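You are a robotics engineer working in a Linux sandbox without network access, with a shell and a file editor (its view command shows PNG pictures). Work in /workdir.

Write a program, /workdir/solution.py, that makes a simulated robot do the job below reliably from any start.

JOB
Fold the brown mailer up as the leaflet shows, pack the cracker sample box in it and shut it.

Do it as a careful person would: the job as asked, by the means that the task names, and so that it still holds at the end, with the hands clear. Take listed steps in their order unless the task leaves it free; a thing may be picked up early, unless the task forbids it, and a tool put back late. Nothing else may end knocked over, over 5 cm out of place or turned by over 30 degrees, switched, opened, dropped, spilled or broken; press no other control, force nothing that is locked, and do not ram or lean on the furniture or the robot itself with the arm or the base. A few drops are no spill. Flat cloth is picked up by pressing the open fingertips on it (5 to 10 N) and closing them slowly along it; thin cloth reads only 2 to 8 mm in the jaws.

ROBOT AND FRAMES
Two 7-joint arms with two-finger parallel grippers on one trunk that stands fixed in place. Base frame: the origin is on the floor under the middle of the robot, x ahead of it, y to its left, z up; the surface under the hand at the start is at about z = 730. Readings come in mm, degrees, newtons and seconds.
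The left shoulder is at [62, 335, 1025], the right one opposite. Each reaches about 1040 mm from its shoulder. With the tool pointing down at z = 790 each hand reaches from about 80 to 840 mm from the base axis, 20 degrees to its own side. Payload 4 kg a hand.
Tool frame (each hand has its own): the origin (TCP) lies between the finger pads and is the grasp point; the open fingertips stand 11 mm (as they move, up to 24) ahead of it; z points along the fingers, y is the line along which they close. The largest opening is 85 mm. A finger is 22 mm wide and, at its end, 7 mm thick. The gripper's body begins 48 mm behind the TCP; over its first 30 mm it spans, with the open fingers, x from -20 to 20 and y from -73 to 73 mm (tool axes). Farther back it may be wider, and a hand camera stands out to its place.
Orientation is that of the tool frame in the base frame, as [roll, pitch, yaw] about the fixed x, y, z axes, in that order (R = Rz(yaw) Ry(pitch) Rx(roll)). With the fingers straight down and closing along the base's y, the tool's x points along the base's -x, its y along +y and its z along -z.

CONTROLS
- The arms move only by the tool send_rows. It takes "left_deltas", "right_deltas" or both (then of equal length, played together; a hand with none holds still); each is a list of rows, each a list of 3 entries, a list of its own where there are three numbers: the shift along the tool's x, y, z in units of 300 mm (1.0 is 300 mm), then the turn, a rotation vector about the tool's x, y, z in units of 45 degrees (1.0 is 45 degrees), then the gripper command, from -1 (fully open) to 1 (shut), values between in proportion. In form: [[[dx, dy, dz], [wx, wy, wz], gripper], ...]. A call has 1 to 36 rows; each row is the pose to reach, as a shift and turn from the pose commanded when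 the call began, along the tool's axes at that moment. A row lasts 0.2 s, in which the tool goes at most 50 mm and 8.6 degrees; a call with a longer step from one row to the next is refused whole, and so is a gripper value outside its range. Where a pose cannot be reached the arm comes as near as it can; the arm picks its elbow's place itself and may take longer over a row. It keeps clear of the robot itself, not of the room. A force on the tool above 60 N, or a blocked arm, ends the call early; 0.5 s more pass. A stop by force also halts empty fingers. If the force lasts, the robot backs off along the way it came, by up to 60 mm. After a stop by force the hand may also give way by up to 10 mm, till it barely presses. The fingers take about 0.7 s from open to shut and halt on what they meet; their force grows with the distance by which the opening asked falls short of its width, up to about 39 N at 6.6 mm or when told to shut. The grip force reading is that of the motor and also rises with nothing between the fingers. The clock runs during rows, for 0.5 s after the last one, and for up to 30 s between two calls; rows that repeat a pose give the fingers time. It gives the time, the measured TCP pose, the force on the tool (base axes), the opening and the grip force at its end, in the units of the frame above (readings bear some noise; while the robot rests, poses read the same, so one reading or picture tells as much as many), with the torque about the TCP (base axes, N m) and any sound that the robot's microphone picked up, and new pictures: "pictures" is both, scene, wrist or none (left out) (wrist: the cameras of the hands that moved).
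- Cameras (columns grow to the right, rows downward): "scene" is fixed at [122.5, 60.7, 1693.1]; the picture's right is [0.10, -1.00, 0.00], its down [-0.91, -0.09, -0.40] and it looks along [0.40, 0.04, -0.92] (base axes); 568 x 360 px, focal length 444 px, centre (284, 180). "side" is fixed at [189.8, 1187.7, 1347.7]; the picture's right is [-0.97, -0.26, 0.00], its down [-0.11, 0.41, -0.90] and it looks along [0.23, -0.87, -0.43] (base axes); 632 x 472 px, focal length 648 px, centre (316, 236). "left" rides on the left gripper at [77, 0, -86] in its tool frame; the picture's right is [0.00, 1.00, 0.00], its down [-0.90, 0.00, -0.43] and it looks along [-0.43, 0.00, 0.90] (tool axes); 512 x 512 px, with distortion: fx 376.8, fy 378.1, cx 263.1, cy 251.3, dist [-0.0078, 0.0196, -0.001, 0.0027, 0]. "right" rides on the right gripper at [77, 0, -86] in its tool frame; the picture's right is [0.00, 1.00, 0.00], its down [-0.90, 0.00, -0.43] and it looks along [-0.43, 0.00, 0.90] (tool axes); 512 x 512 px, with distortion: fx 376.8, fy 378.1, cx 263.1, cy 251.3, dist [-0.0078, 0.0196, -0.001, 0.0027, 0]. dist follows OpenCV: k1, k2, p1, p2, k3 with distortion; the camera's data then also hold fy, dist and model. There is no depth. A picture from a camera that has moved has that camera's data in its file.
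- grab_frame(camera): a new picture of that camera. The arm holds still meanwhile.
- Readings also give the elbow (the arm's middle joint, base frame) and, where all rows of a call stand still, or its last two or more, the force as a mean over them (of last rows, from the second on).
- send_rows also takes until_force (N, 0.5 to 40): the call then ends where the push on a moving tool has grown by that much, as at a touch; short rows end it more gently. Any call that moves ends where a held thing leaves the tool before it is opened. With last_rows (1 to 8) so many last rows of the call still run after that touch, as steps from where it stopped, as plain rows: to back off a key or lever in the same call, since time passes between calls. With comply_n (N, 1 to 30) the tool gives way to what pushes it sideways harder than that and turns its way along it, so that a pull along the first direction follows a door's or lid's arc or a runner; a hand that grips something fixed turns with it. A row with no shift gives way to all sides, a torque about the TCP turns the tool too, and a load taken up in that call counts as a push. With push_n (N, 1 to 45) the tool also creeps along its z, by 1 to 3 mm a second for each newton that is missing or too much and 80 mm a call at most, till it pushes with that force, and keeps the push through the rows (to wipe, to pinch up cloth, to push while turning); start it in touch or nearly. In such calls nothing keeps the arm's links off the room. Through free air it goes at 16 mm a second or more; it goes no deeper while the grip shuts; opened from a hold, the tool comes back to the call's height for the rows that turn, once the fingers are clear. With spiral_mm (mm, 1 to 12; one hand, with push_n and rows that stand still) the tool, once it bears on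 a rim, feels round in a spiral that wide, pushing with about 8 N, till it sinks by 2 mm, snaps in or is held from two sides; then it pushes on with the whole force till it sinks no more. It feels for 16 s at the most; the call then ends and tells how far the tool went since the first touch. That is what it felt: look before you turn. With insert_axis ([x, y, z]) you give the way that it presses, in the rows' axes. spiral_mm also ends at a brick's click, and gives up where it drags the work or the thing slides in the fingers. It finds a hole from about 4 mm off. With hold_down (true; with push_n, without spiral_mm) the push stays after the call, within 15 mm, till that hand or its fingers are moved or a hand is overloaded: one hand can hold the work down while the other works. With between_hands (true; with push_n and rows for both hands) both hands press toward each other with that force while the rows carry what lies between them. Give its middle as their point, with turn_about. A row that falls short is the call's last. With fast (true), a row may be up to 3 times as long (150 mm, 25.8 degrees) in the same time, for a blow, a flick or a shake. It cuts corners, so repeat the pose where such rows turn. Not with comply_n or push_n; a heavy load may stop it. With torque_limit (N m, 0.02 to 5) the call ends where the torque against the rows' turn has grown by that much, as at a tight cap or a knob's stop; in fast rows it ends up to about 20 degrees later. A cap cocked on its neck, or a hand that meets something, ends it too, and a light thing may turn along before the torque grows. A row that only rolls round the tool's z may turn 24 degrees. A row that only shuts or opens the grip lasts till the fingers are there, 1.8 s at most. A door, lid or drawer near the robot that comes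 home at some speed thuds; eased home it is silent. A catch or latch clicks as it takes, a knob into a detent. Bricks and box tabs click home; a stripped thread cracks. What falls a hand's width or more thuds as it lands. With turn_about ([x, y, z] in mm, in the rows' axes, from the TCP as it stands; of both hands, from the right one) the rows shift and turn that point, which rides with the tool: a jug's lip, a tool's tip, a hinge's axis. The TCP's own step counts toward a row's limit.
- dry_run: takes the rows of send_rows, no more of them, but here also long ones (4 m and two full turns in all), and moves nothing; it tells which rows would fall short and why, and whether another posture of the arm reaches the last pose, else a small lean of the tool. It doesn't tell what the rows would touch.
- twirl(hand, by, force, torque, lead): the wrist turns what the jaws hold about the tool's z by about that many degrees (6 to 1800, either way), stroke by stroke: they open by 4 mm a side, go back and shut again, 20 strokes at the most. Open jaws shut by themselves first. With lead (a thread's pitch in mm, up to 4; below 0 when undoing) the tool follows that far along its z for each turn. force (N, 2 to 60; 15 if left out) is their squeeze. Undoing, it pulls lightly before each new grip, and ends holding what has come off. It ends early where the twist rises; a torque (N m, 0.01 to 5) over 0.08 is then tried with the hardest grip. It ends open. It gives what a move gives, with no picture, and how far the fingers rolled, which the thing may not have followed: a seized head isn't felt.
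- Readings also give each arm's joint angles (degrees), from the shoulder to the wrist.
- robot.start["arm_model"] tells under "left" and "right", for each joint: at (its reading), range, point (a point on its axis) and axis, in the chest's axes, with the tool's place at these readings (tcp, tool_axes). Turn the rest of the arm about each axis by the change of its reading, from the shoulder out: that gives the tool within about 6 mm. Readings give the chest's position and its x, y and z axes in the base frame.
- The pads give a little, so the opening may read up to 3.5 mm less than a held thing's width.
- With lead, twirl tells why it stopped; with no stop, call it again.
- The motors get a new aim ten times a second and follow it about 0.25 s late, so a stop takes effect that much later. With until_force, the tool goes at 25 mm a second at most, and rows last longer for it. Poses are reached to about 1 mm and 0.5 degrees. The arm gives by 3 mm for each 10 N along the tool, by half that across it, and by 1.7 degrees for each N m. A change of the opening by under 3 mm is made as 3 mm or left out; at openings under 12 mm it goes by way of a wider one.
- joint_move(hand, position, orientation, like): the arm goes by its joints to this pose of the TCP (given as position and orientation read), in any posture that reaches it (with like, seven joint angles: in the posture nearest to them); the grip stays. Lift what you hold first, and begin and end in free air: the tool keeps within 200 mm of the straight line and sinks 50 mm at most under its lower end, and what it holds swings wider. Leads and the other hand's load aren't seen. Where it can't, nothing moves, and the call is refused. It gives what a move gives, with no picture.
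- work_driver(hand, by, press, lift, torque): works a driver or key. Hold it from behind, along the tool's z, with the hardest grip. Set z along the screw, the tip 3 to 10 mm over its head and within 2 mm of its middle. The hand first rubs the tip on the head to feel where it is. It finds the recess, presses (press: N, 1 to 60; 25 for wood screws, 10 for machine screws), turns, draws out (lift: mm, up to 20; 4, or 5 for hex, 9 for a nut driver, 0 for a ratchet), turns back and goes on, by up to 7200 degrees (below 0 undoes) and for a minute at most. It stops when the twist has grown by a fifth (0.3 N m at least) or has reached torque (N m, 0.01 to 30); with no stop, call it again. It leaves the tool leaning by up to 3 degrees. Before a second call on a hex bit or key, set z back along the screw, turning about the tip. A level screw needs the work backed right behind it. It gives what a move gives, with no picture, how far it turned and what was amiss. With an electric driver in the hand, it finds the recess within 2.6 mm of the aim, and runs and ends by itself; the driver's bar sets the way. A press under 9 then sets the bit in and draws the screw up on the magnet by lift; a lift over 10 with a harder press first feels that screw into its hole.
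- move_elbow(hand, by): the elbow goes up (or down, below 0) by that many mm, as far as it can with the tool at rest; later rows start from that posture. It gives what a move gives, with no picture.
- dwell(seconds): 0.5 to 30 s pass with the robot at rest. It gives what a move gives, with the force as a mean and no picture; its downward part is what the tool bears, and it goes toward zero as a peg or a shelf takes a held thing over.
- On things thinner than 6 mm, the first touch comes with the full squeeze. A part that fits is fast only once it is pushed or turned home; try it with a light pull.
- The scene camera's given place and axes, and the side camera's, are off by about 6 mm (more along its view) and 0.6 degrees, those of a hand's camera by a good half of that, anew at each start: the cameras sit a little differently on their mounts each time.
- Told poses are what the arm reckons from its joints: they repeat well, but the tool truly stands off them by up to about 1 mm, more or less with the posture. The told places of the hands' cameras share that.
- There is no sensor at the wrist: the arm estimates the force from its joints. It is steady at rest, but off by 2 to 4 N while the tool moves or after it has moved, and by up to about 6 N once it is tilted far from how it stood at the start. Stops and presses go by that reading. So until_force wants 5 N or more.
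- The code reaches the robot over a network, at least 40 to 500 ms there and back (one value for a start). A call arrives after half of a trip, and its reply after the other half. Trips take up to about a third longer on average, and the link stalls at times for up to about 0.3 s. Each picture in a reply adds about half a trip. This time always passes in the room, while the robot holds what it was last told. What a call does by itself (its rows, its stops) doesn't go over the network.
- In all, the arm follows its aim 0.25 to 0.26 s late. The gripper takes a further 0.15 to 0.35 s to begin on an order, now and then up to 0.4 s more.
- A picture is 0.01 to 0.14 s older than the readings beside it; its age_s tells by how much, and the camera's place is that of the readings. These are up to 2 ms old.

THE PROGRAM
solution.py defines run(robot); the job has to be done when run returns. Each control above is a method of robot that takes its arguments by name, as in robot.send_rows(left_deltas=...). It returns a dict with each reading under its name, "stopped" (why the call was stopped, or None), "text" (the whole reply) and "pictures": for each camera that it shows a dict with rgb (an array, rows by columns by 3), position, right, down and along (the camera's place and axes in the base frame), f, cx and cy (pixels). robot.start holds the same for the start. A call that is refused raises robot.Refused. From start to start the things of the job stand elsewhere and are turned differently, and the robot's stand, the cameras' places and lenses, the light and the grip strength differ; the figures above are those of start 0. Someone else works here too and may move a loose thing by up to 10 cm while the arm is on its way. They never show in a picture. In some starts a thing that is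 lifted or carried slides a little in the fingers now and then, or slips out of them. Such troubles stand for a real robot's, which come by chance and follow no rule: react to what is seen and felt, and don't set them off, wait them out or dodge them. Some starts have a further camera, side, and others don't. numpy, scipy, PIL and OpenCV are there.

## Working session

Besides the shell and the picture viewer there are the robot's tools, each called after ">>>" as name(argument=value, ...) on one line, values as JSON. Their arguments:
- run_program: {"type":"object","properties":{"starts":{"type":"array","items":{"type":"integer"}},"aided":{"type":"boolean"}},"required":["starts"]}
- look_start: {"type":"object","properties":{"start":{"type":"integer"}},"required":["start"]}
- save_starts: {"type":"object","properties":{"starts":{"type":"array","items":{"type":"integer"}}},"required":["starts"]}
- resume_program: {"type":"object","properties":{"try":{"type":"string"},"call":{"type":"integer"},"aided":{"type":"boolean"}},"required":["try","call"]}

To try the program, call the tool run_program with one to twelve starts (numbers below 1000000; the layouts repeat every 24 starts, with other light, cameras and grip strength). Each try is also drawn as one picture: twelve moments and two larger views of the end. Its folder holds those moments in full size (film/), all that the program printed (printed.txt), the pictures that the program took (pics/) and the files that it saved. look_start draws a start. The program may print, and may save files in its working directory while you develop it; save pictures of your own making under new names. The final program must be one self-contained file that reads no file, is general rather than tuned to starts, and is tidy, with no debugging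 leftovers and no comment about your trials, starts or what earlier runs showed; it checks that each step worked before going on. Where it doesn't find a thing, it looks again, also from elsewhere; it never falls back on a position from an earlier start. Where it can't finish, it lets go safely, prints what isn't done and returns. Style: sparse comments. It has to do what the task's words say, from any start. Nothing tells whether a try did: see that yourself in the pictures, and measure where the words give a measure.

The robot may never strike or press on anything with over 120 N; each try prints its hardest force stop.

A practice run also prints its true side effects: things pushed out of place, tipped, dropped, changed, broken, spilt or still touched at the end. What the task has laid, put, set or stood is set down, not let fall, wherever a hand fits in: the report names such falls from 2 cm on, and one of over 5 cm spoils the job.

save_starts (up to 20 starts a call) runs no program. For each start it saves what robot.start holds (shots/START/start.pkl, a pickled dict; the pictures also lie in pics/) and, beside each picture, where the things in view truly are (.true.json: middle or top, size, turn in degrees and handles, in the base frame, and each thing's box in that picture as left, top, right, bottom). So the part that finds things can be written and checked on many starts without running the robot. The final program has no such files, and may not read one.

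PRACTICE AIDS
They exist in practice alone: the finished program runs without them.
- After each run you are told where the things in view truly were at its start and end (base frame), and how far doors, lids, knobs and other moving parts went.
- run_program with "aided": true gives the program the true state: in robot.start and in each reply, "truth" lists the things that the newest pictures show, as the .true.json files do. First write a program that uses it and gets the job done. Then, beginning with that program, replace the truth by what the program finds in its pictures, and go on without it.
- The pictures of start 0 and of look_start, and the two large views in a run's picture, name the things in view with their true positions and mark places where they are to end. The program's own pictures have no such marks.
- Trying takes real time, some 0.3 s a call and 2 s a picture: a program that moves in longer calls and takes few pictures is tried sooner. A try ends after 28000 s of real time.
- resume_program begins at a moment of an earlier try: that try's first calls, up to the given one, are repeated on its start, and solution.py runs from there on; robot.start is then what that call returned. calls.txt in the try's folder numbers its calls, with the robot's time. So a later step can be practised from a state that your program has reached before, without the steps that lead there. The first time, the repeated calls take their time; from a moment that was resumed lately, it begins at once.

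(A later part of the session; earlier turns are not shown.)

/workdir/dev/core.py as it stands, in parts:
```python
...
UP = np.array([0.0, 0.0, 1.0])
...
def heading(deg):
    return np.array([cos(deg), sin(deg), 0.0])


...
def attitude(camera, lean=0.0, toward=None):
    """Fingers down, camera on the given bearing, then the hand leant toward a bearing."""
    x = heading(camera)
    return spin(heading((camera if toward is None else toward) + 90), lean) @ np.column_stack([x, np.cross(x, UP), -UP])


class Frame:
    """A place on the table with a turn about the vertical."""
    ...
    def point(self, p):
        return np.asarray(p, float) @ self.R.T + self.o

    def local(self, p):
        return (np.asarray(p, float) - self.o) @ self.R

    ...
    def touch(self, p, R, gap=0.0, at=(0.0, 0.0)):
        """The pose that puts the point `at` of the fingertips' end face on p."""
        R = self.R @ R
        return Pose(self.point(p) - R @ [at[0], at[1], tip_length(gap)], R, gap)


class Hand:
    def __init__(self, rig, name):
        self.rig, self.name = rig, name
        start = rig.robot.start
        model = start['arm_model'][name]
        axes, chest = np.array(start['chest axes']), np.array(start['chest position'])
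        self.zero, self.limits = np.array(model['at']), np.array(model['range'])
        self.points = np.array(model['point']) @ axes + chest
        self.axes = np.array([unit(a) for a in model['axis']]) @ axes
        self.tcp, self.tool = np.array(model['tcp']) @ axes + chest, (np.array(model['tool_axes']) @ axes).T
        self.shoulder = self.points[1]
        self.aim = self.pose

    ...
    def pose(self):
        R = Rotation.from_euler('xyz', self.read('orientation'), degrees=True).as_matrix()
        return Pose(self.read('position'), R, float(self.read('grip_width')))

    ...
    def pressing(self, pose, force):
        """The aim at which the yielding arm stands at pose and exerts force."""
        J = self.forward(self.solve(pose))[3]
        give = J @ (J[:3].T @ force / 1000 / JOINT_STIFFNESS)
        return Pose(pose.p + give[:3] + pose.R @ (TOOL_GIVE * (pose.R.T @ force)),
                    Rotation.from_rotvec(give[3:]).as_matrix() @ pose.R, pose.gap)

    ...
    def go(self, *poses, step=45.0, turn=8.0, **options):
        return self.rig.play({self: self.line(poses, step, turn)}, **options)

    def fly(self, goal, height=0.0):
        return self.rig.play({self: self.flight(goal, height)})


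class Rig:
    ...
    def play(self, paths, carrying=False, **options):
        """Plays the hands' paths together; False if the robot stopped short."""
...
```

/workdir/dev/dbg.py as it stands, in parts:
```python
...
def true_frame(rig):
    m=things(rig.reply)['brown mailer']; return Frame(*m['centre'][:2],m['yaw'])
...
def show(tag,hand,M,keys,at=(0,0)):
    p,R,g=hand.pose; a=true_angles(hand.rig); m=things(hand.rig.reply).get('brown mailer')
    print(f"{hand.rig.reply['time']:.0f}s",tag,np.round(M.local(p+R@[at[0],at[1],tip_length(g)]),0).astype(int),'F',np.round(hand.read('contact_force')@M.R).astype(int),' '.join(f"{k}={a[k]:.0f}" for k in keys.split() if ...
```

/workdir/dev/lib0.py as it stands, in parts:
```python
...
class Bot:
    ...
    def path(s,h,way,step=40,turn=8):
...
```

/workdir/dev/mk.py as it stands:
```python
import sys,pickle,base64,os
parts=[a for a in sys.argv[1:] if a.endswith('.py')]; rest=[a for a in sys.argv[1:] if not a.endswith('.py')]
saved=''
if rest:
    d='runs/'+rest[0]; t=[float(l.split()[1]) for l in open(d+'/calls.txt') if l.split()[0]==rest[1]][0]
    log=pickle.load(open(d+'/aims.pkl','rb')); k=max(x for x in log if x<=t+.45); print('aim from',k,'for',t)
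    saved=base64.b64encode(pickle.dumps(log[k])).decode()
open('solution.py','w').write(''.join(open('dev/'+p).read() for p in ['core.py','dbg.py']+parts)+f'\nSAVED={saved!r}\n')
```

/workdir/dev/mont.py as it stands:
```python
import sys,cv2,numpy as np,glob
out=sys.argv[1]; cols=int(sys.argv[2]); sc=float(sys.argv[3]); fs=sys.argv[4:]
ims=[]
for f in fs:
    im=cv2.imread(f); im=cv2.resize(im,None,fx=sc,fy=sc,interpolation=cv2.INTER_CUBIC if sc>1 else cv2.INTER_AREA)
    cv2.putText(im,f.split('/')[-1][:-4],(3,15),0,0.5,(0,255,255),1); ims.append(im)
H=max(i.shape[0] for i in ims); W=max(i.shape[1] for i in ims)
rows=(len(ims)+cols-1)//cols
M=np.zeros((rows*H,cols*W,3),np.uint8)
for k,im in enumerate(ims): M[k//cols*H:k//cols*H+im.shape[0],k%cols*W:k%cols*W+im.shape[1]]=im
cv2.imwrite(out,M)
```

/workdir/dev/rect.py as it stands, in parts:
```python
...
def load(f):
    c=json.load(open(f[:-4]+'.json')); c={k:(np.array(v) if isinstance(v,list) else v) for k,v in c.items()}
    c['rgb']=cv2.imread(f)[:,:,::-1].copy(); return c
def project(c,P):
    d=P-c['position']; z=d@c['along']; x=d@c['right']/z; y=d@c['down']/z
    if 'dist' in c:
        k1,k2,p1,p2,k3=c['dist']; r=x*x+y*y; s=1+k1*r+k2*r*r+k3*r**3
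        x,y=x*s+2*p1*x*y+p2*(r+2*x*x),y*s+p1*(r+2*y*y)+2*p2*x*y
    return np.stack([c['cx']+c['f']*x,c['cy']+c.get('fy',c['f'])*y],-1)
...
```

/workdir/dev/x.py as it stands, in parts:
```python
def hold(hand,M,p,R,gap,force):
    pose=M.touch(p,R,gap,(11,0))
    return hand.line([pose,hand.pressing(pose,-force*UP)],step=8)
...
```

>>> resume_program(try="027_start2", call=97, aided=true)

```text
start 2: the program ran to its end; ended at 292 s after 30 calls; force stops 0; side effects: none; picture: runs/031_start2/film.png
truly, at the start (base frame, mm): brown mailer middle [551.0, 104.0, 731.0], turned -44.0 degrees; cracker sample box middle [546.0, -108.0, 744.0], turned -24.0 degrees; brown mailer inside top [553.0, 106.0, 733.0], turned -44.0 degrees; brown mailer left lid wing middle [597.0, 304.0, 731.0], turned to 0.0 degrees (shut 90.0, open 0.0); brown mailer left back ear middle [524.0, 251.0, 731.0], turned to 0.0 degrees (shut 90.0, open 0.0); brown mailer lid middle [672.0, 229.0, 731.0], turned to -0.0 degrees (shut 90.0, open 0.0); brown mailer left outer wall middle [461.0, 191.0, 731.0], turned to 0.0 degrees (shut 90.0, open 0.0); brown mailer left wall top middle [440.0, 212.0, 731.0], turned to 0.0 degrees (shut 90.0, open 0.0); brown mailer back wall middle [612.0, 167.0, 731.0], turned to -0.0 degrees (shut 90.0, open 0.0); brown mailer left inner wall middle [419.0, 232.0, 731.0], turned to 0.0 degrees (shut 90.0, open 0.0); brown mailer tuck flap middle [730.0, 288.0, 731.0], turned to -0.0 degrees (shut 90.0, open 0.0); brown mailer right front ear middle [578.0, -44.0, 731.0], turned to -0.0 degrees (shut 90.0, open 0.0); brown mailer left front ear middle [403.0, 127.0, 731.0], turned to -0.0 degrees (shut 90.0, open 0.0); brown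 mailer right lid wing middle [750.0, 156.0, 731.0], turned to 0.0 degrees (shut 90.0, open 0.0); brown mailer front wall middle [489.0, 41.0, 731.0], turned to 0.0 degrees (shut 90.0, open 0.0); brown mailer right inner wall middle [683.0, -25.0, 731.0], turned to 0.0 degrees (shut 90.0, open 0.0)
truly, at the end (base frame, mm): brown mailer middle [490.0, 172.0, 731.0], turned -81.0 degrees; cracker sample box middle [546.0, -108.0, 744.0], turned -24.0 degrees; brown mailer inside top [494.0, 173.0, 733.0], turned -81.0 degrees; brown mailer left inner wall middle [473.0, 281.0, 793.0], turned to 69.6 degrees (shut 90.0, open 0.0); brown mailer left wall top middle [469.0, 303.0, 776.0], turned to 29.4 degrees (shut 90.0, open 0.0); brown mailer left front ear middle [437.0, 263.0, 760.0], turned to 83.8 degrees (shut 90.0, open 0.0); brown mailer left back ear middle [512.0, 276.0, 760.0], turned to 80.9 degrees (shut 90.0, open 0.0); brown mailer left outer wall middle [472.0, 286.0, 752.0], turned to 51.5 degrees (shut 90.0, open 0.0); brown mailer lid middle [595.0, 189.0, 830.0], turned to -31.8 degrees (shut 90.0, open 0.0); brown mailer left lid wing middle [580.0, 294.0, 832.0], turned to 0.0 degrees (shut 90.0, open 0.0); brown mailer back wall middle [554.0, 182.0, 758.0], turned to 82.2 degrees (shut 90.0, open 0.0); brown mailer front wall middle [425.0, 162.0, 758.0], turned to 82.4 degrees (shut 90.0, open 0.0); brown mailer right front ear middle [467.0, 69.0, 760.0], turned to 82.9 degrees (shut 90.0, open 0.0); brown mailer right back ear middle [544.0, 78.0, 760.0], turned to 75.0 degrees (shut 90.0, open 0.0); brown mailer right lid wing middle [613.0, 84.0, 832.0], turned to 0.0 degrees (shut 90.0, open 0.0); brown mailer tuck flap middle [648.0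, 197.0, 894.0], turned to -1.0 degrees (shut 90.0, open 0.0)
truly, parts that move: brown mailer left lid wing turns from 90 (shut) to 0 (open) degrees: 0 at the start, 0 to 0 on the way, 0 at the end; brown mailer left back ear turns from 90 (shut) to 0 (open) degrees: 0 at the start, 0 to 114.4 on the way, 80.9 at the end; brown mailer lid turns from 90 (shut) to 0 (open) degrees: -0 at the start, -31.8 to -0 on the way, -31.8 at the end; brown mailer left outer wall turns from 90 (shut) to 0 (open) degrees: 0 at the start, 0 to 95.1 on the way, 51.5 at the end; brown mailer left wall top turns from 90 (shut) to 0 (open) degrees: 0 at the start, 0 to 68 on the way, 29.4 at the end; brown mailer back wall turns from 90 (shut) to 0 (open) degrees: -0 at the start, -0 to 82.3 on the way, 82.2 at the end; brown mailer left inner wall turns from 90 (shut) to 0 (open) degrees: 0 at the start, 0 to 121.2 on the way, 69.6 at the end; brown mailer tuck flap turns from 90 (shut) to 0 (open) degrees: -0 at the start, -1 to -0 on the way, -1 at the end
255s 22 [-203   -1   23] F [-6  2  1] F=76 B=77 lfe=84 lbe=70 lo=3 lt=9 li=9 [1 0 1] -81.0 0
256s 35 [-199   -1   34] F [-5  0  1] F=76 B=77 lfe=84 lbe=70 lo=5 lt=14 li=13 [1 0 1] -81.0 0
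258s 50 [-190   -1   44] F [-4  2  2] F=76 B=77 lfe=84 lbe=70 lo=2 lt=27 li=18 [1 0 1] -81.0 0
259s 65 [-179   -1   50] F [-3  0  3] F=76 B=77 lfe=84 lbe=70 lo=-0 lt=42 li=18 [1 0 1] -81.0 0
260s 80 [-167   -1   56] F [-3 -1  4] F=76 B=77 lfe=84 lbe=70 lo=-0 lt=55 li=18 [1 0 1] -81.0 0
262s rest [-224    0   15] F [ 1  0 -3] F=76 B=77 lfe=84 lbe=70 lo=0 lt=24 li=4 [1 0 1] -81.0 0
264s 40 [-175   -1   52] F [-1  1 -4] F=76 B=77 lfe=84 lbe=70 lo=9 lt=45 li=13 [3 1 1] -81.0 0
266s 80 [-141    0   71] F [ 0  0 -4] F=76 B=75 lfe=84 lbe=72 lo=44 lt=50 li=14 [3 1 1] -81.0 0
267s curl [-117    0   69] F [ 0  2 -2] F=76 B=73 lfe=84 lbe=75 lo=54 lt=60 li=16 [3 1 1] -81.0 0
268s curl [-103    0   61] F [-5  0  4] F=76 B=73 lfe=84 lbe=80 lo=65 lt=68 li=13 [3 1 1] -81.0 0
269s curl [-84   0  49] F [-1  3  2] F=76 B=73 lfe=94 lbe=100 lo=86 lt=64 li=18 [3 1 1] -81.0 0
272s roll 27 44 44.8 [-79   0  46] F [-1  1  4] F=76 B=76 lfe=109 lbe=114 lo=94 lt=56 li=33 [3 1 1] -81.0 0
274s roll 14 44 46.8 [-74   0  45] F [ 4 -1 17] F=77 B=76 lfe=111 lbe=111 lo=95 lt=35 li=66 [3 1 1] -81.0 0
277s roll 0 44 49.6 [-78   0  38] F [-4 -4 20] F=76 B=75 lfe=89 lbe=89 lo=87 lt=11 li=108 [3 1 1] -81.0 0
280s roll 0 33 37.6 [-81   0  35] F [ 1 -4 19] F=78 B=77 lfe=89 lbe=89 lo=89 lt=29 li=112 [3 1 1] -81.0 0
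283s roll 0 22 22.0 [-86   1  29] F [ 2 -1 18] F=79 B=79 lfe=89 lbe=89 lo=89 lt=42 li=112 [3 1 1] -81.0 0
286s roll 0 12 14.8 [-90   1  23] F [ 6 -1 11] F=82 B=82 lfe=90 lbe=90 lo=90 lt=55 li=115 [3 1 1] -81.0 0
   >> stopped in row 1 (left hand): the held thing left the tool; the commanded pose is now the measured one
288s roll 0 0 9.2 [-92   0  18] F [ 1  1 -2] F=82 B=82 lfe=90 lbe=90 lo=90 lt=59 li=121 [2 1 2] -81.0 0
290s done [-96   0  80] F [ 1  1 -1] F=82 B=82 lfe=84 lbe=81 lo=52 lt=29 li=70 [-3  0  1] -81.0 0
```

```bash
cd /workdir; tail -8 runs/031_start2/calls.txt | cut -c1-150; cat > dev/e17.py <<'E'
def run(robot):
    rig=Rig(robot); W,H=rig.left,rig.right; M=true_frame(rig); s=-1
    out=0 if s>0 else 180; RH=attitude(180-out,25); c='r' if s>0 else 'l'; K=f'F B {c}fe {c}be {c}o {c}t {c}i'
    lean=lambda a:attitude(90,a,out)
    show('start',W,M,K)
    for z in (14,10,6):
        W.go(M.touch([s*95,0,z],lean(0),0),step=3); show(f'drag {W.pose.gap}',W,M,K)
    robot.grab_frame(camera='right'); robot.grab_frame(camera='left')
    W.go(W.aim._replace(gap=24)); W.go(W.aim);  show(f'open {W.pose.gap}',W,M,K)
E
python3 dev/mk.py x.py e17.py 031_start2 125
```

```text
120 281.1 s send_rows
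121 282.7 s send_rows
122 284.2 s send_rows
123 285.7 s send_rows
124 287.2 s send_rows
125 288.2 s send_rows
126 290.2 s send_rows
127 292.2 s send_rows
aim from 288.2 for 288.2
```

>>> resume_program(try="031_start2", call=125, aided=true)

```text
start 2: the program ran to its end; ended at 296 s after 7 calls; force stops 0; side effects: mailer is still touched; mailer left inner is still touched; picture: runs/032_start2/film.png
truly, at the start (base frame, mm): brown mailer middle [551.0, 104.0, 731.0], turned -44.0 degrees; cracker sample box middle [546.0, -108.0, 744.0], turned -24.0 degrees; brown mailer inside top [553.0, 106.0, 733.0], turned -44.0 degrees; brown mailer left lid wing middle [597.0, 304.0, 731.0], turned to 0.0 degrees (shut 90.0, open 0.0); brown mailer left back ear middle [524.0, 251.0, 731.0], turned to 0.0 degrees (shut 90.0, open 0.0); brown mailer lid middle [672.0, 229.0, 731.0], turned to -0.0 degrees (shut 90.0, open 0.0); brown mailer left outer wall middle [461.0, 191.0, 731.0], turned to 0.0 degrees (shut 90.0, open 0.0); brown mailer left wall top middle [440.0, 212.0, 731.0], turned to 0.0 degrees (shut 90.0, open 0.0); brown mailer back wall middle [612.0, 167.0, 731.0], turned to -0.0 degrees (shut 90.0, open 0.0); brown mailer left inner wall middle [419.0, 232.0, 731.0], turned to 0.0 degrees (shut 90.0, open 0.0); brown mailer tuck flap middle [730.0, 288.0, 731.0], turned to -0.0 degrees (shut 90.0, open 0.0); brown mailer right front ear middle [578.0, -44.0, 731.0], turned to -0.0 degrees (shut 90.0, open 0.0); brown mailer left front ear middle [403.0, 127.0, 731.0], turned to -0.0 degrees (shut 90.0, open 0.0); brown mailer right lid wing middle [750.0, 156.0, 731.0], turned to 0.0 degrees (shut 90.0, open 0.0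); brown mailer front wall middle [489.0, 41.0, 731.0], turned to 0.0 degrees (shut 90.0, open 0.0); brown mailer right inner wall middle [683.0, -25.0, 731.0], turned to 0.0 degrees (shut 90.0, open 0.0)
truly, at the end (base frame, mm): brown mailer middle [491.0, 167.0, 731.0], turned -81.0 degrees; cracker sample box middle [546.0, -108.0, 744.0], turned -24.0 degrees; brown mailer inside top [494.0, 167.0, 733.0], turned -81.0 degrees; brown mailer left inner wall middle [477.0, 253.0, 763.0], turned to 113.1 degrees (shut 90.0, open 0.0); brown mailer left outer wall middle [475.0, 264.0, 758.0], turned to 89.5 degrees (shut 90.0, open 0.0); brown mailer left wall top middle [476.0, 262.0, 787.0], turned to 53.3 degrees (shut 90.0, open 0.0); brown mailer left front ear middle [439.0, 255.0, 760.0], turned to 89.5 degrees (shut 90.0, open 0.0); brown mailer left back ear middle [513.0, 267.0, 760.0], turned to 89.5 degrees (shut 90.0, open 0.0); brown mailer back wall middle [555.0, 177.0, 758.0], turned to 82.6 degrees (shut 90.0, open 0.0); brown mailer front wall middle [426.0, 157.0, 758.0], turned to 82.6 degrees (shut 90.0, open 0.0); brown mailer right front ear middle [468.0, 64.0, 760.0], turned to 82.9 degrees (shut 90.0, open 0.0); brown mailer right back ear middle [544.0, 72.0, 760.0], turned to 75.1 degrees (shut 90.0, open 0.0); brown mailer left lid wing middle [580.0, 288.0, 832.0], turned to 0.0 degrees (shut 90.0, open 0.0); brown mailer lid middle [595.0, 183.0, 831.0], turned to -31.7 degrees (shut 90.0, open 0.0); brown mailer right outer wall middle [510.0, 43.0, 732.0], turned to 0.1 degrees (shut 90.0, open 0.0); brown mailer right wall top middle [514.0, 14.0, 732.0], turned to -0.0 degrees (shut 90.0, open 0.0)
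truly, parts that move: brown mailer left lid wing turns from 90 (shut) to 0 (open) degrees: 0 at the start, 0 to 0 on the way, 0 at the end; brown mailer left back ear turns from 90 (shut) to 0 (open) degrees: 0 at the start, 0 to 114.4 on the way, 89.5 at the end; brown mailer lid turns from 90 (shut) to 0 (open) degrees: -0 at the start, -31.7 to -0 on the way, -31.7 at the end; brown mailer left outer wall turns from 90 (shut) to 0 (open) degrees: 0 at the start, 0 to 95.1 on the way, 89.5 at the end; brown mailer left wall top turns from 90 (shut) to 0 (open) degrees: 0 at the start, 0 to 68 on the way, 53.3 at the end; brown mailer back wall turns from 90 (shut) to 0 (open) degrees: -0 at the start, -0 to 82.6 on the way, 82.6 at the end; brown mailer left inner wall turns from 90 (shut) to 0 (open) degrees: 0 at the start, 0 to 121.2 on the way, 113.1 at the end; brown mailer tuck flap turns from 90 (shut) to 0 (open) degrees: -0 at the start, -0 to -0 on the way, -0 at the end
288s start [-94   0  18] F [ 1  1 -2] F=82 B=82 lfe=90 lbe=90 lo=90 lt=59 li=121 [0 0 2] -81.0 0
289s drag 9.2 [-94   0  18] F [ 2 -2  8] F=82 B=82 lfe=90 lbe=90 lo=90 lt=59 li=120 [0 0 1] -81.0 0
291s drag 9.2 [-94   0  18] F [ 1 -4 17] F=82 B=82 lfe=90 lbe=90 lo=90 lt=59 li=120 [0 0 1] -81.0 0
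292s drag 9.2 [-94   0  18] F [ 0 -6 26] F=82 B=82 lfe=90 lbe=90 lo=90 lt=60 li=120 [0 0 1] -81.0 0
296s open 24.4 [-94   0  18] F [4 0 0] F=83 B=83 lfe=90 lbe=90 lo=90 lt=53 li=113 [0 0 1] -81.0 0
```

```bash
cd /workdir; python3 dev/mont.py v/a.png 2 1 runs/032_start2/pics/*.png
```

```text
(no output)
```

View /workdir/v/a.png

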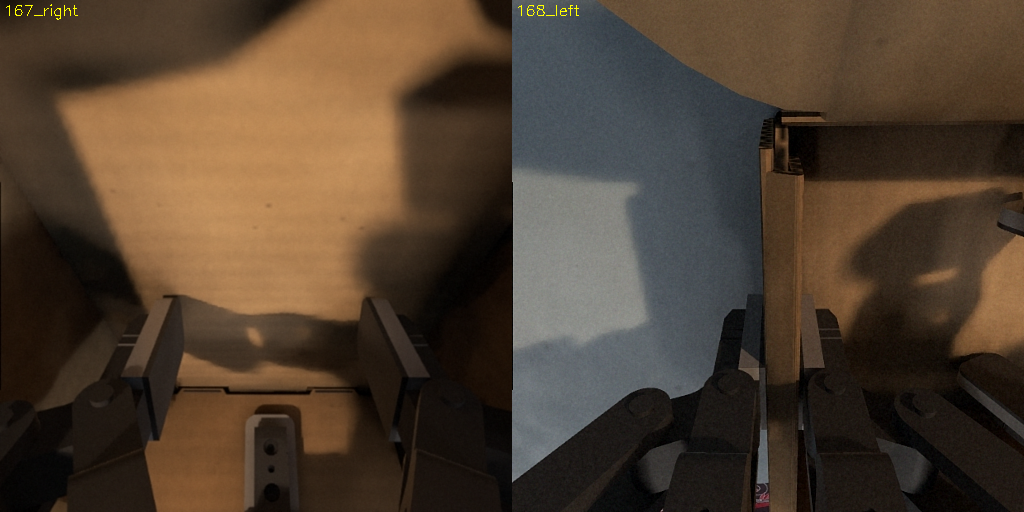

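```bash
cd /workdir; cat > dev/e17.py <<'E'
def run(robot):
    rig=Rig(robot); W,H=rig.left,rig.right; M=true_frame(rig); s=-1
    out=0 if s>0 else 180; RH=attitude(180-out,25); c='r' if s>0 else 'l'; K=f'F B {c}fe {c}be {c}o {c}t {c}i'
    lean=lambda a:attitude(90,a,out)
    H.go(M.touch([s*5,0,10],RH,60,(11,0)),M.touch([-s*10,0,90],RH,0,(11,0)),step=25)
    RP=lean(-45); E=(0,-s*3)
    H.fly(M.touch([s*20,-42,90],RP,0,E)); H.go(M.touch([s*94,-42,66],RP,0,E)); show('above',H,M,K,E)
    E=(0,-s*6)
    for f in (8,16,24,32):
        H.go(H.pressing(M.touch([s*94,-42,55.6],RP,0,E),-f*UP),step=5); show(f'press {f} {W.pose.gap}',H,M,K,E)
    robot.grab_frame(camera='side')
    W.go(W.aim._replace(gap=24)); W.go(W.aim);  show(f'open {W.pose.gap}',H,M,K,E)
    H.go(M.touch([s*94,-42,70],RP,0,E),step=8); show('off',H,M,K,E)
E
python3 dev/mk.py x.py e17.py 031_start2 125
```

```text
aim from 288.2 for 288.2
```

>>> resume_program(try="031_start2", call=125, aided=true)

```text
start 2: the program ran to its end; ended at 304 s after 11 calls; force stops 0; side effects: mailer left side is still touched; mailer left inner is still touched; picture: runs/033_start2/film.png
truly, at the start (base frame, mm): brown mailer middle [551.0, 104.0, 731.0], turned -44.0 degrees; cracker sample box middle [546.0, -108.0, 744.0], turned -24.0 degrees; brown mailer inside top [553.0, 106.0, 733.0], turned -44.0 degrees; brown mailer left lid wing middle [597.0, 304.0, 731.0], turned to 0.0 degrees (shut 90.0, open 0.0); brown mailer left back ear middle [524.0, 251.0, 731.0], turned to 0.0 degrees (shut 90.0, open 0.0); brown mailer lid middle [672.0, 229.0, 731.0], turned to -0.0 degrees (shut 90.0, open 0.0); brown mailer left outer wall middle [461.0, 191.0, 731.0], turned to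 0.0 degrees (shut 90.0, open 0.0); brown mailer left wall top middle [440.0, 212.0, 731.0], turned to 0.0 degrees (shut 90.0, open 0.0); brown mailer back wall middle [612.0, 167.0, 731.0], turned to -0.0 degrees (shut 90.0, open 0.0); brown mailer left inner wall middle [419.0, 232.0, 731.0], turned to 0.0 degrees (shut 90.0, open 0.0); brown mailer tuck flap middle [730.0, 288.0, 731.0], turned to -0.0 degrees (shut 90.0, open 0.0); brown mailer right front ear middle [578.0, -44.0, 731.0], turned to -0.0 degrees (shut 90.0, open 0.0); brown mailer left front ear middle [403.0, 127.0, 731.0], turned to -0.0 degrees (shut 90.0, open 0.0); brown mailer right lid wing middle [750.0, 156.0, 731.0], turned to 0.0 degrees (shut 90.0, open 0.0); brown mailer front wall middle [489.0, 41.0, 731.0], turned to 0.0 degrees (shut 90.0, open 0.0); brown mailer right inner wall middle [683.0, -25.0, 731.0], turned to 0.0 degrees (shut 90.0, open 0.0)
truly, at the end (base frame, mm): brown mailer middle [490.0, 176.0, 734.0], turned -82.0 degrees; cracker sample box middle [546.0, -108.0, 744.0], turned -24.0 degrees; brown mailer inside top [494.0, 177.0, 735.0], turned -82.0 degrees; brown mailer left inner wall middle [480.0, 260.0, 767.0], turned to 108.1 degrees (shut 90.0, open 0.0); brown mailer left wall top middle [479.0, 273.0, 789.0], turned to 49.0 degrees (shut 90.0, open 0.0); brown mailer left outer wall middle [477.0, 274.0, 760.0], turned to 88.7 degrees (shut 90.0, open 0.0); brown mailer left front ear middle [440.0, 265.0, 764.0], turned to 89.3 degrees (shut 90.0, open 0.0); brown mailer left back ear middle [515.0, 276.0, 761.0], turned to 89.3 degrees (shut 90.0, open 0.0); brown mailer front wall middle [427.0, 167.0, 762.0], turned to 82.7 degrees (shut 90.0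, open 0.0); brown mailer back wall middle [556.0, 186.0, 758.0], turned to 82.6 degrees (shut 90.0, open 0.0); brown mailer left lid wing middle [585.0, 298.0, 830.0], turned to 0.0 degrees (shut 90.0, open 0.0); brown mailer lid middle [599.0, 192.0, 829.0], turned to -31.9 degrees (shut 90.0, open 0.0); brown mailer right front ear middle [468.0, 74.0, 764.0], turned to 82.9 degrees (shut 90.0, open 0.0); brown mailer right back ear middle [544.0, 81.0, 761.0], turned to 75.0 degrees (shut 90.0, open 0.0); brown mailer right outer wall middle [508.0, 53.0, 734.0], turned to 0.1 degrees (shut 90.0, open 0.0); brown mailer tuck flap middle [654.0, 200.0, 891.0], turned to -1.0 degrees (shut 90.0, open 0.0)
truly, parts that move: brown mailer left lid wing turns from 90 (shut) to 0 (open) degrees: 0 at the start, 0 to 0 on the way, 0 at the end; brown mailer left back ear turns from 90 (shut) to 0 (open) degrees: 0 at the start, 0 to 89.9 on the way, 89.3 at the end; brown mailer lid turns from 90 (shut) to 0 (open) degrees: -0 at the start, -31.9 to -0 on the way, -31.9 at the end; brown mailer left outer wall turns from 90 (shut) to 0 (open) degrees: 0 at the start, 0 to 90.5 on the way, 88.7 at the end; brown mailer left wall top turns from 90 (shut) to 0 (open) degrees: 0 at the start, 0 to 59.8 on the way, 49 at the end; brown mailer back wall turns from 90 (shut) to 0 (open) degrees: -0 at the start, -0 to 82.7 on the way, 82.6 at the end; brown mailer left inner wall turns from 90 (shut) to 0 (open) degrees: 0 at the start, 0 to 120.8 on the way, 108.1 at the end; brown mailer tuck flap turns from 90 (shut) to 0 (open) degrees: -0 at the start, -1 to -0 on the way, -1 at the end
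295s above [-92 -36  85] F [12 -5  3] F=82 B=83 lfe=90 lbe=90 lo=90 lt=59 li=120 [-4  3  5] -81.0 2
296s press 8 9.2 [-94 -38  71] F [ 9 -7  3] F=83 B=83 lfe=90 lbe=90 lo=90 lt=59 li=120 [-3  4  4] -81.0 1
297s press 16 9.2 [-94 -39  65] F [10 -5  3] F=83 B=83 lfe=90 lbe=90 lo=90 lt=60 li=120 [-3  2  4] -81.0 1
298s press 24 9.2 [-93 -40  60] F [ 9 -4  2] F=83 B=83 lfe=90 lbe=90 lo=90 lt=60 li=120 [-2  1  3] -81.0 1
300s press 32 9.2 [-92 -41  54] F [ 7 -4  2] F=83 B=83 lfe=90 lbe=90 lo=90 lt=60 li=120 [-2  1  3] -81.0 1
302s open 24.4 [-92 -41  54] F [ 6 -3  1] F=83 B=83 lfe=89 lbe=89 lo=89 lt=50 li=108 [-9  0  1] -82.0 0
304s off [-93 -39  83] F [ 9 -4 -8] F=83 B=83 lfe=89 lbe=89 lo=89 lt=49 li=108 [-10   1   4] -82.0 2
```

```bash
cd /workdir; ls runs/033_start2/pics; python3 -c "
import cv2,glob
im=cv2.imread(glob.glob('runs/033_start2/pics/*.png')[0]); print(im.shape); cv2.imwrite('v/a.png',cv2.resize(im,None,fx=1.6,fy=1.6,interpolation=cv2.INTER_CUBIC))"
```

```text
172_side.json
172_side.png
(472, 632, 3)
```

View /workdir/v/a.png

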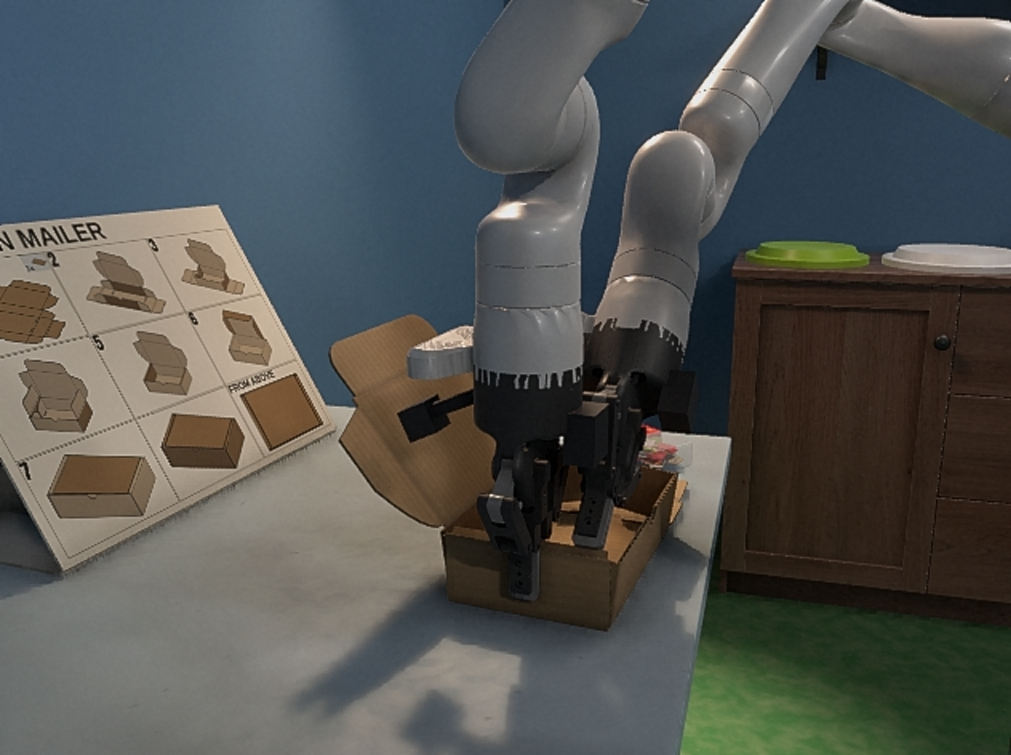

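```bash
cd /workdir; cat > dev/e17.py <<'E'
def run(robot):
    rig=Rig(robot); W,H=rig.left,rig.right; M=true_frame(rig); s=-1
    out=0 if s>0 else 180; RH=attitude(180-out,25); c='r' if s>0 else 'l'; K=f'F B {c}fe {c}be {c}o {c}t {c}i'
    H.go(M.touch([s*5,0,10],RH,60,(11,0)),M.touch([-s*10,0,150],RH,60,(11,0)),M.touch([-s*200,0,200],RH,60,(11,0)))
    c=M.point([-95,0,0])
    for d in (10,20,31):
        G=Frame(*(c+95*heading(M.yaw+d))[:2],M.yaw+d); W.go(G.touch([s*94.6,0,18],attitude(90),0),turn=5)
    M=true_frame(rig); x=M.local(W.pose.p)[0]; print(x)
    W.go(W.aim._replace(gap=13)); show(f'eased {W.pose.gap}',W,M,K)
    E=(-11,0); R=attitude(90,46,-90)
    W.go(M.touch([x,25,20],R,13,E),turn=6); show('leant',W,M,K,E)
    W.go(M.touch([x,25,20],R,10,E)); W.go(W.aim); show(f'{W.pose.gap}',W,M,K,E)
    for f in (0,10,20,30,40):
        W.go(W.pressing(M.touch([x,25,10],R,10,E),-f*UP),step=4); show(f'press {f} {W.pose.gap}',W,M,K,E)
    robot.grab_frame(camera='side')
    W.go(M.touch([x,25,20],R,10,E),step=8); show('off',W,M,K,E)
    W.go(W.aim._replace(gap=40)); W.go(W.aim);  show(f'open {W.pose.gap}',W,M,K,E)
E
python3 dev/mk.py x.py e17.py 031_start2 125
```

```text
aim from 288.2 for 288.2
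```

>>> resume_program(try="031_start2", call=125, aided=true)

```text
start 2: the program ran to its end; ended at 313 s after 18 calls; force stops 0; side effects: mailer left inner is still touched; picture: runs/034_start2/film.png
truly, at the start (base frame, mm): brown mailer middle [551.0, 104.0, 731.0], turned -44.0 degrees; cracker sample box middle [546.0, -108.0, 744.0], turned -24.0 degrees; brown mailer inside top [553.0, 106.0, 733.0], turned -44.0 degrees; brown mailer left lid wing middle [597.0, 304.0, 731.0], turned to 0.0 degrees (shut 90.0, open 0.0); brown mailer left back ear middle [524.0, 251.0, 731.0], turned to 0.0 degrees (shut 90.0, open 0.0); brown mailer lid middle [672.0, 229.0, 731.0], turned to -0.0 degrees (shut 90.0, open 0.0); brown mailer left outer wall middle [461.0, 191.0, 731.0], turned to 0.0 degrees (shut 90.0, open 0.0); brown mailer left wall top middle [440.0, 212.0, 731.0], turned to 0.0 degrees (shut 90.0, open 0.0); brown mailer back wall middle [612.0, 167.0, 731.0], turned to -0.0 degrees (shut 90.0, open 0.0); brown mailer left inner wall middle [419.0, 232.0, 731.0], turned to 0.0 degrees (shut 90.0, open 0.0); brown mailer tuck flap middle [730.0, 288.0, 731.0], turned to -0.0 degrees (shut 90.0, open 0.0); brown mailer right front ear middle [578.0, -44.0, 731.0], turned to -0.0 degrees (shut 90.0, open 0.0); brown mailer left front ear middle [403.0, 127.0, 731.0], turned to -0.0 degrees (shut 90.0, open 0.0); brown mailer right lid wing middle [750.0, 156.0, 731.0], turned to 0.0 degrees (shut 90.0, open 0.0); brown mailer front wall middle [489.0, 41.0, 731.0], turned to 0.0 degrees (shut 90.0, open 0.0); brown mailer right inner wall middle [683.0, -25.0, 731.0], turned to 0.0 degrees (shut 90.0, open 0.0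)
truly, at the end (base frame, mm): brown mailer middle [554.0, 217.0, 731.0], turned -47.0 degrees; cracker sample box middle [546.0, -108.0, 744.0], turned -24.0 degrees; brown mailer inside top [557.0, 220.0, 733.0], turned -47.0 degrees; brown mailer left inner wall middle [499.0, 275.0, 770.0], turned to 94.9 degrees (shut 90.0, open 0.0); brown mailer left wall top middle [485.0, 289.0, 787.0], turned to 47.8 degrees (shut 90.0, open 0.0); brown mailer left outer wall middle [485.0, 290.0, 758.0], turned to 86.4 degrees (shut 90.0, open 0.0); brown mailer left front ear middle [461.0, 261.0, 760.0], turned to 88.9 degrees (shut 90.0, open 0.0); brown mailer left back ear middle [515.0, 313.0, 760.0], turned to 88.9 degrees (shut 90.0, open 0.0); brown mailer front wall middle [507.0, 173.0, 758.0], turned to 83.4 degrees (shut 90.0, open 0.0); brown mailer back wall middle [601.0, 262.0, 758.0], turned to 83.3 degrees (shut 90.0, open 0.0); brown mailer left lid wing middle [558.0, 368.0, 833.0], turned to 0.0 degrees (shut 90.0, open 0.0); brown mailer lid middle [630.0, 290.0, 831.0], turned to -31.9 degrees (shut 90.0, open 0.0); brown mailer right front ear middle [594.0, 120.0, 760.0], turned to 82.8 degrees (shut 90.0, open 0.0); brown mailer right back ear middle [652.0, 170.0, 760.0], turned to 75.0 degrees (shut 90.0, open 0.0); brown mailer right outer wall middle [640.0, 127.0, 732.0], turned to 0.6 degrees (shut 90.0, open 0.0); brown mailer tuck flap middle [668.0, 326.0, 895.0], turned to -1.0 degrees (shut 90.0, open 0.0)
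truly, parts that move: brown mailer left lid wing turns from 90 (shut) to 0 (open) degrees: 0 at the start, 0 to 0 on the way, 0 at the end; brown mailer left back ear turns from 90 (shut) to 0 (open) degrees: 0 at the start, 0 to 90 on the way, 88.9 at the end; brown mailer lid turns from 90 (shut) to 0 (open) degrees: -0 at the start, -31.9 to -0 on the way, -31.9 at the end; brown mailer left outer wall turns from 90 (shut) to 0 (open) degrees: 0 at the start, 0 to 90.5 on the way, 86.4 at the end; brown mailer left wall top turns from 90 (shut) to 0 (open) degrees: 0 at the start, 0 to 69.6 on the way, 47.8 at the end; brown mailer back wall turns from 90 (shut) to 0 (open) degrees: -0 at the start, -0 to 83.4 on the way, 83.3 at the end; brown mailer left inner wall turns from 90 (shut) to 0 (open) degrees: 0 at the start, 0 to 120.9 on the way, 94.9 at the end; brown mailer tuck flap turns from 90 (shut) to 0 (open) degrees: -0 at the start, -1 to -0 on the way, -1 at the end
-93.92761845200799
297s eased 13.6 [-94   0  18] F [ 2 -1  0] F=83 B=83 lfe=90 lbe=90 lo=90 lt=56 li=117 [-1  1  2] -50.0 0
300s leant [-95  26  21] F [2 1 1] F=83 B=82 lfe=90 lbe=90 lo=90 lt=53 li=119 [-2 24  2] -51.0 0
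302s 10.4 [-94  26  20] F [1 1 0] F=83 B=83 lfe=90 lbe=90 lo=90 lt=57 li=120 [-1 24  2] -51.0 0
   >> stopped in row 3 (left hand): the held thing left the tool; the commanded pose is now the measured one
305s press 0 10.0 [-94  26  11] F [1 2 4] F=83 B=83 lfe=90 lbe=90 lo=90 lt=59 li=120 [ 0 25  1] -51.0 0
306s press 10 10.0 [-95  25   9] F [1 0 6] F=83 B=83 lfe=90 lbe=90 lo=90 lt=59 li=119 [-1 25  1] -51.0 0
307s press 20 9.6 [-95  25   8] F [ 0  3 13] F=83 B=83 lfe=90 lbe=90 lo=90 lt=60 li=119 [-1 25  2] -51.0 0
308s press 30 9.6 [-95  24   6] F [ 1  5 22] F=83 B=83 lfe=90 lbe=90 lo=90 lt=64 li=115 [-1 25  2] -51.0 0
309s press 40 9.6 [-95  24   6] F [ 1  3 28] F=83 B=83 lfe=90 lbe=90 lo=90 lt=68 li=111 [-1 25  2] -51.0 0
311s off [-94  25  20] F [1 2 0] F=83 B=83 lfe=90 lbe=90 lo=90 lt=68 li=112 [ 0 27 15] -51.0 2
313s open 40.8 [-94  24  22] F [2 1 0] F=83 B=83 lfe=89 lbe=89 lo=86 lt=48 li=95 [-11  31   1] -47.0 0
```

```bash
cd /workdir; cat > dev/crop.py <<'E'
import sys,cv2,glob,numpy as np
sys.path.insert(0,'dev'); from rect import *
# crop.py x y z half cols files...
P=np.array([float(a) for a in sys.argv[1:4]]); h=float(sys.argv[4]); cols=int(sys.argv[5]); ims=[]; S=min(700,1200//cols)
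for f in sys.argv[6:]:
    c=load(f); u,v=project(c,P); r=h*c['f']/((P-c['position'])@c['along']); k=S/2/r
    im=cv2.warpAffine(c['rgb'][:,:,::-1],np.array([[k,0,S/2-k*u],[0,k,S/2-k*v]]),(S,S),flags=cv2.INTER_CUBIC)
    cv2.putText(im,f.split('/')[-1][:-4],(3,15),0,0.5,(0,255,255),1); ims.append(im)
while len(ims)%cols: ims.append(ims[0]*0)
cv2.imwrite('v/a.png',np.vstack([np.hstack(ims[i:i+cols]) for i in range(0,len(ims),cols)]))
E
python3 dev/crop.py 480 270 790 130 1 runs/034_start2/pics/*.png
```

```text
(no output)
```

View /workdir/v/a.png

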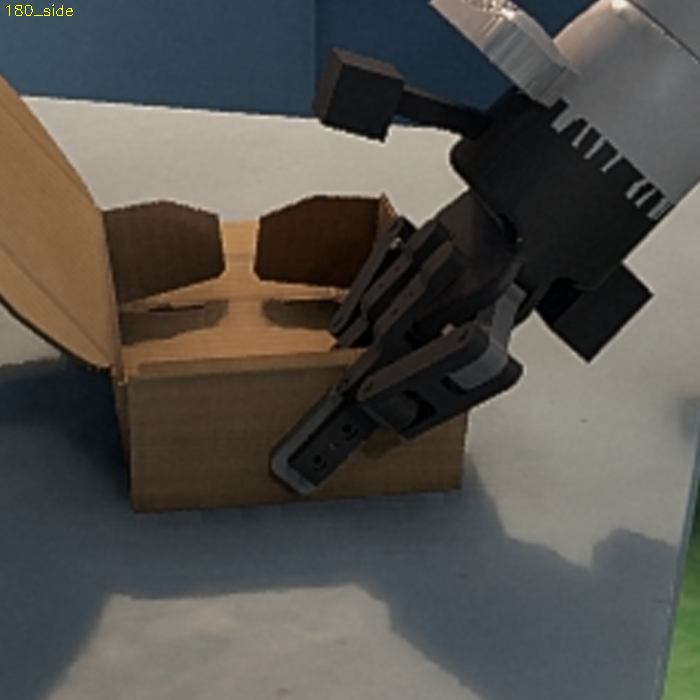

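```bash
cd /workdir; grep -E " 29[5-8]\.. s" runs/034_start2/calls.txt; cat > dev/e17.py <<'E'
def run(robot):
    rig=Rig(robot); W,H=rig.left,rig.right; M=true_frame(rig); s=-1
    out=0 if s>0 else 180; RH=attitude(180-out,25); c='r' if s>0 else 'l'; K=f'F B {c}fe {c}be {c}o {c}t {c}i'
    H.fly(M.touch([s*5,0,15],RH,60,(11,0)),100); rig.play({H:hold(H,M,[s*5,0,2.6],RH,60,20)})
    M=true_frame(rig); x=-94.6
    E=(-11,0); R=attitude(90,52,-90)
    W.go(M.touch([x,38,24],R,16,E),turn=6); show('leant',W,M,K,E)
    W.go(M.touch([x,38,24],R,12.5,E)); W.go(W.aim); show(f'{W.pose.gap}',W,M,K,E)
    for f in (0,10,20,30,40,50):
        W.go(W.pressing(M.touch([x,38,13],R,12.5,E),-f*UP),step=4); show(f'press {f} {W.pose.gap}',W,M,K,E)
    robot.grab_frame(camera='right')
    W.go(W.aim._replace(gap=9)); W.go(W.aim);  show(f'shut {W.pose.gap}',W,M,K,E)
    W.go(W.aim._replace(gap=14)); W.go(W.aim);  show(f'ease {W.pose.gap}',W,M,K,E)
    W.go(M.touch([x,38,24],R,14,E),step=8); show('off',W,M,K,E)
    W.go(W.aim._replace(gap=40)); W.go(W.aim);  show(f'open {W.pose.gap}',W,M,K,E)
E
```

```text
129 295.8 s send_rows
130 297.2 s send_rows
```

```bash
cd /workdir; python3 dev/mk.py x.py e17.py 034_start2 130
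```

```text
aim from 297.2 for 297.2
```

>>> resume_program(try="034_start2", call=130, aided=true)

```text
start 2: the program ran to its end; ended at 326 s after 19 calls; force stops 0; side effects: none; picture: runs/035_start2/film.png
truly, at the start (base frame, mm): brown mailer middle [551.0, 104.0, 731.0], turned -44.0 degrees; cracker sample box middle [546.0, -108.0, 744.0], turned -24.0 degrees; brown mailer inside top [553.0, 106.0, 733.0], turned -44.0 degrees; brown mailer left lid wing middle [597.0, 304.0, 731.0], turned to 0.0 degrees (shut 90.0, open 0.0); brown mailer left back ear middle [524.0, 251.0, 731.0], turned to 0.0 degrees (shut 90.0, open 0.0); brown mailer lid middle [672.0, 229.0, 731.0], turned to -0.0 degrees (shut 90.0, open 0.0); brown mailer left outer wall middle [461.0, 191.0, 731.0], turned to 0.0 degrees (shut 90.0, open 0.0); brown mailer left wall top middle [440.0, 212.0, 731.0], turned to 0.0 degrees (shut 90.0, open 0.0); brown mailer back wall middle [612.0, 167.0, 731.0], turned to -0.0 degrees (shut 90.0, open 0.0); brown mailer left inner wall middle [419.0, 232.0, 731.0], turned to 0.0 degrees (shut 90.0, open 0.0); brown mailer tuck flap middle [730.0, 288.0, 731.0], turned to -0.0 degrees (shut 90.0, open 0.0); brown mailer right front ear middle [578.0, -44.0, 731.0], turned to -0.0 degrees (shut 90.0, open 0.0); brown mailer left front ear middle [403.0, 127.0, 731.0], turned to -0.0 degrees (shut 90.0, open 0.0); brown mailer right lid wing middle [750.0, 156.0, 731.0], turned to 0.0 degrees (shut 90.0, open 0.0); brown mailer front wall middle [489.0, 41.0, 731.0], turned to 0.0 degrees (shut 90.0, open 0.0); brown mailer right inner wall middle [683.0, -25.0, 731.0], turned to 0.0 degrees (shut 90.0,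 open 0.0)
truly, at the end (base frame, mm): brown mailer middle [540.0, 195.0, 731.0], turned -59.0 degrees; cracker sample box middle [546.0, -108.0, 744.0], turned -24.0 degrees; brown mailer inside top [543.0, 197.0, 733.0], turned -59.0 degrees; brown mailer left wall top middle [490.0, 276.0, 785.0], turned to 79.4 degrees (shut 90.0, open 0.0); brown mailer left inner wall middle [492.0, 273.0, 760.0], turned to 99.7 degrees (shut 90.0, open 0.0); brown mailer left outer wall middle [488.0, 279.0, 758.0], turned to 89.6 degrees (shut 90.0, open 0.0); brown mailer left back ear middle [520.0, 294.0, 758.0], turned to 89.5 degrees (shut 90.0, open 0.0); brown mailer left front ear middle [460.0, 257.0, 758.0], turned to 89.5 degrees (shut 90.0, open 0.0); brown mailer front wall middle [486.0, 162.0, 758.0], turned to 87.4 degrees (shut 90.0, open 0.0); brown mailer back wall middle [593.0, 227.0, 758.0], turned to 87.8 degrees (shut 90.0, open 0.0); brown mailer right front ear middle [560.0, 92.0, 758.0], turned to 82.9 degrees (shut 90.0, open 0.0); brown mailer right back ear middle [624.0, 127.0, 758.0], turned to 75.0 degrees (shut 90.0, open 0.0); brown mailer left lid wing middle [568.0, 337.0, 835.0], turned to 0.0 degrees (shut 90.0, open 0.0); brown mailer lid middle [623.0, 246.0, 834.0], turned to -32.5 degrees (shut 90.0, open 0.0); brown mailer right outer wall middle [605.0, 88.0, 732.0], turned to 0.6 degrees (shut 90.0, open 0.0); brown mailer right wall top middle [620.0, 63.0, 732.0], turned to -0.0 degrees (shut 90.0, open 0.0)
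truly, parts that move: brown mailer left lid wing turns from 90 (shut) to 0 (open) degrees: 0 at the start, 0 to 0 on the way, 0 at the end; brown mailer left back ear turns from 90 (shut) to 0 (open) degrees: 0 at the start, 0 to 90.1 on the way, 89.5 at the end; brown mailer lid turns from 90 (shut) to 0 (open) degrees: -0 at the start, -32.5 to -0 on the way, -32.5 at the end; brown mailer left outer wall turns from 90 (shut) to 0 (open) degrees: 0 at the start, 0 to 90.5 on the way, 89.6 at the end; brown mailer left wall top turns from 90 (shut) to 0 (open) degrees: 0 at the start, 0 to 80.9 on the way, 79.4 at the end; brown mailer back wall turns from 90 (shut) to 0 (open) degrees: -0 at the start, -0 to 87.8 on the way, 87.8 at the end; brown mailer left inner wall turns from 90 (shut) to 0 (open) degrees: 0 at the start, 0 to 121 on the way, 99.7 at the end; brown mailer tuck flap turns from 90 (shut) to 0 (open) degrees: -0 at the start, -1 to -0 on the way, -1 at the end
305s leant [-94  38  25] F [3 1 2] F=82 B=82 lfe=90 lbe=90 lo=90 lt=51 li=121 [-3 13  2] -59.0 0
308s 15.2 [-94  37  25] F [ 1 -3  3] F=82 B=82 lfe=90 lbe=90 lo=90 lt=54 li=121 [-2 13  1] -58.0 0
309s press 0 15.2 [-94  38  21] F [-1  1 23] F=82 B=82 lfe=90 lbe=90 lo=90 lt=57 li=121 [-2 13  1] -58.0 0
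310s press 10 15.6 [-95  38  19] F [-3  2 26] F=82 B=82 lfe=90 lbe=90 lo=90 lt=59 li=120 [-2 13  1] -58.0 0
311s press 20 16.0 [-95  38  15] F [-2  2 26] F=82 B=83 lfe=90 lbe=90 lo=90 lt=60 li=120 [-2 13  1] -58.0 0
312s press 30 15.6 [-96  37  13] F [ 0  2 29] F=82 B=83 lfe=90 lbe=90 lo=90 lt=60 li=119 [-2 13  1] -58.0 0
314s press 40 15.6 [-96  37  12] F [ 0  4 37] F=83 B=83 lfe=90 lbe=90 lo=90 lt=60 li=119 [-2 13  1] -58.0 0
314s press 50 15.6 [-96  36  11] F [ 0  3 46] F=83 B=83 lfe=90 lbe=90 lo=90 lt=61 li=118 [-2 13  1] -58.0 0
318s shut 13.6 [-96  35  10] F [-4  2 42] F=83 B=83 lfe=90 lbe=90 lo=90 lt=67 li=113 [-3 14  2] -57.0 0
   >> heard: click, click
320s ease 17.2 [-96  34   8] F [-1  4 40] F=84 B=84 lfe=90 lbe=90 lo=90 lt=80 li=100 [-2 13  2] -58.0 0
322s off [-94  36  22] F [ 0 -1 -3] F=84 B=86 lfe=90 lbe=90 lo=90 lt=81 li=100 [-3 15 10] -57.0 4
325s open 40.0 [-95  33  23] F [1 2 0] F=87 B=88 lfe=90 lbe=90 lo=90 lt=79 li=100 [-1  6  1] -59.0 0
```

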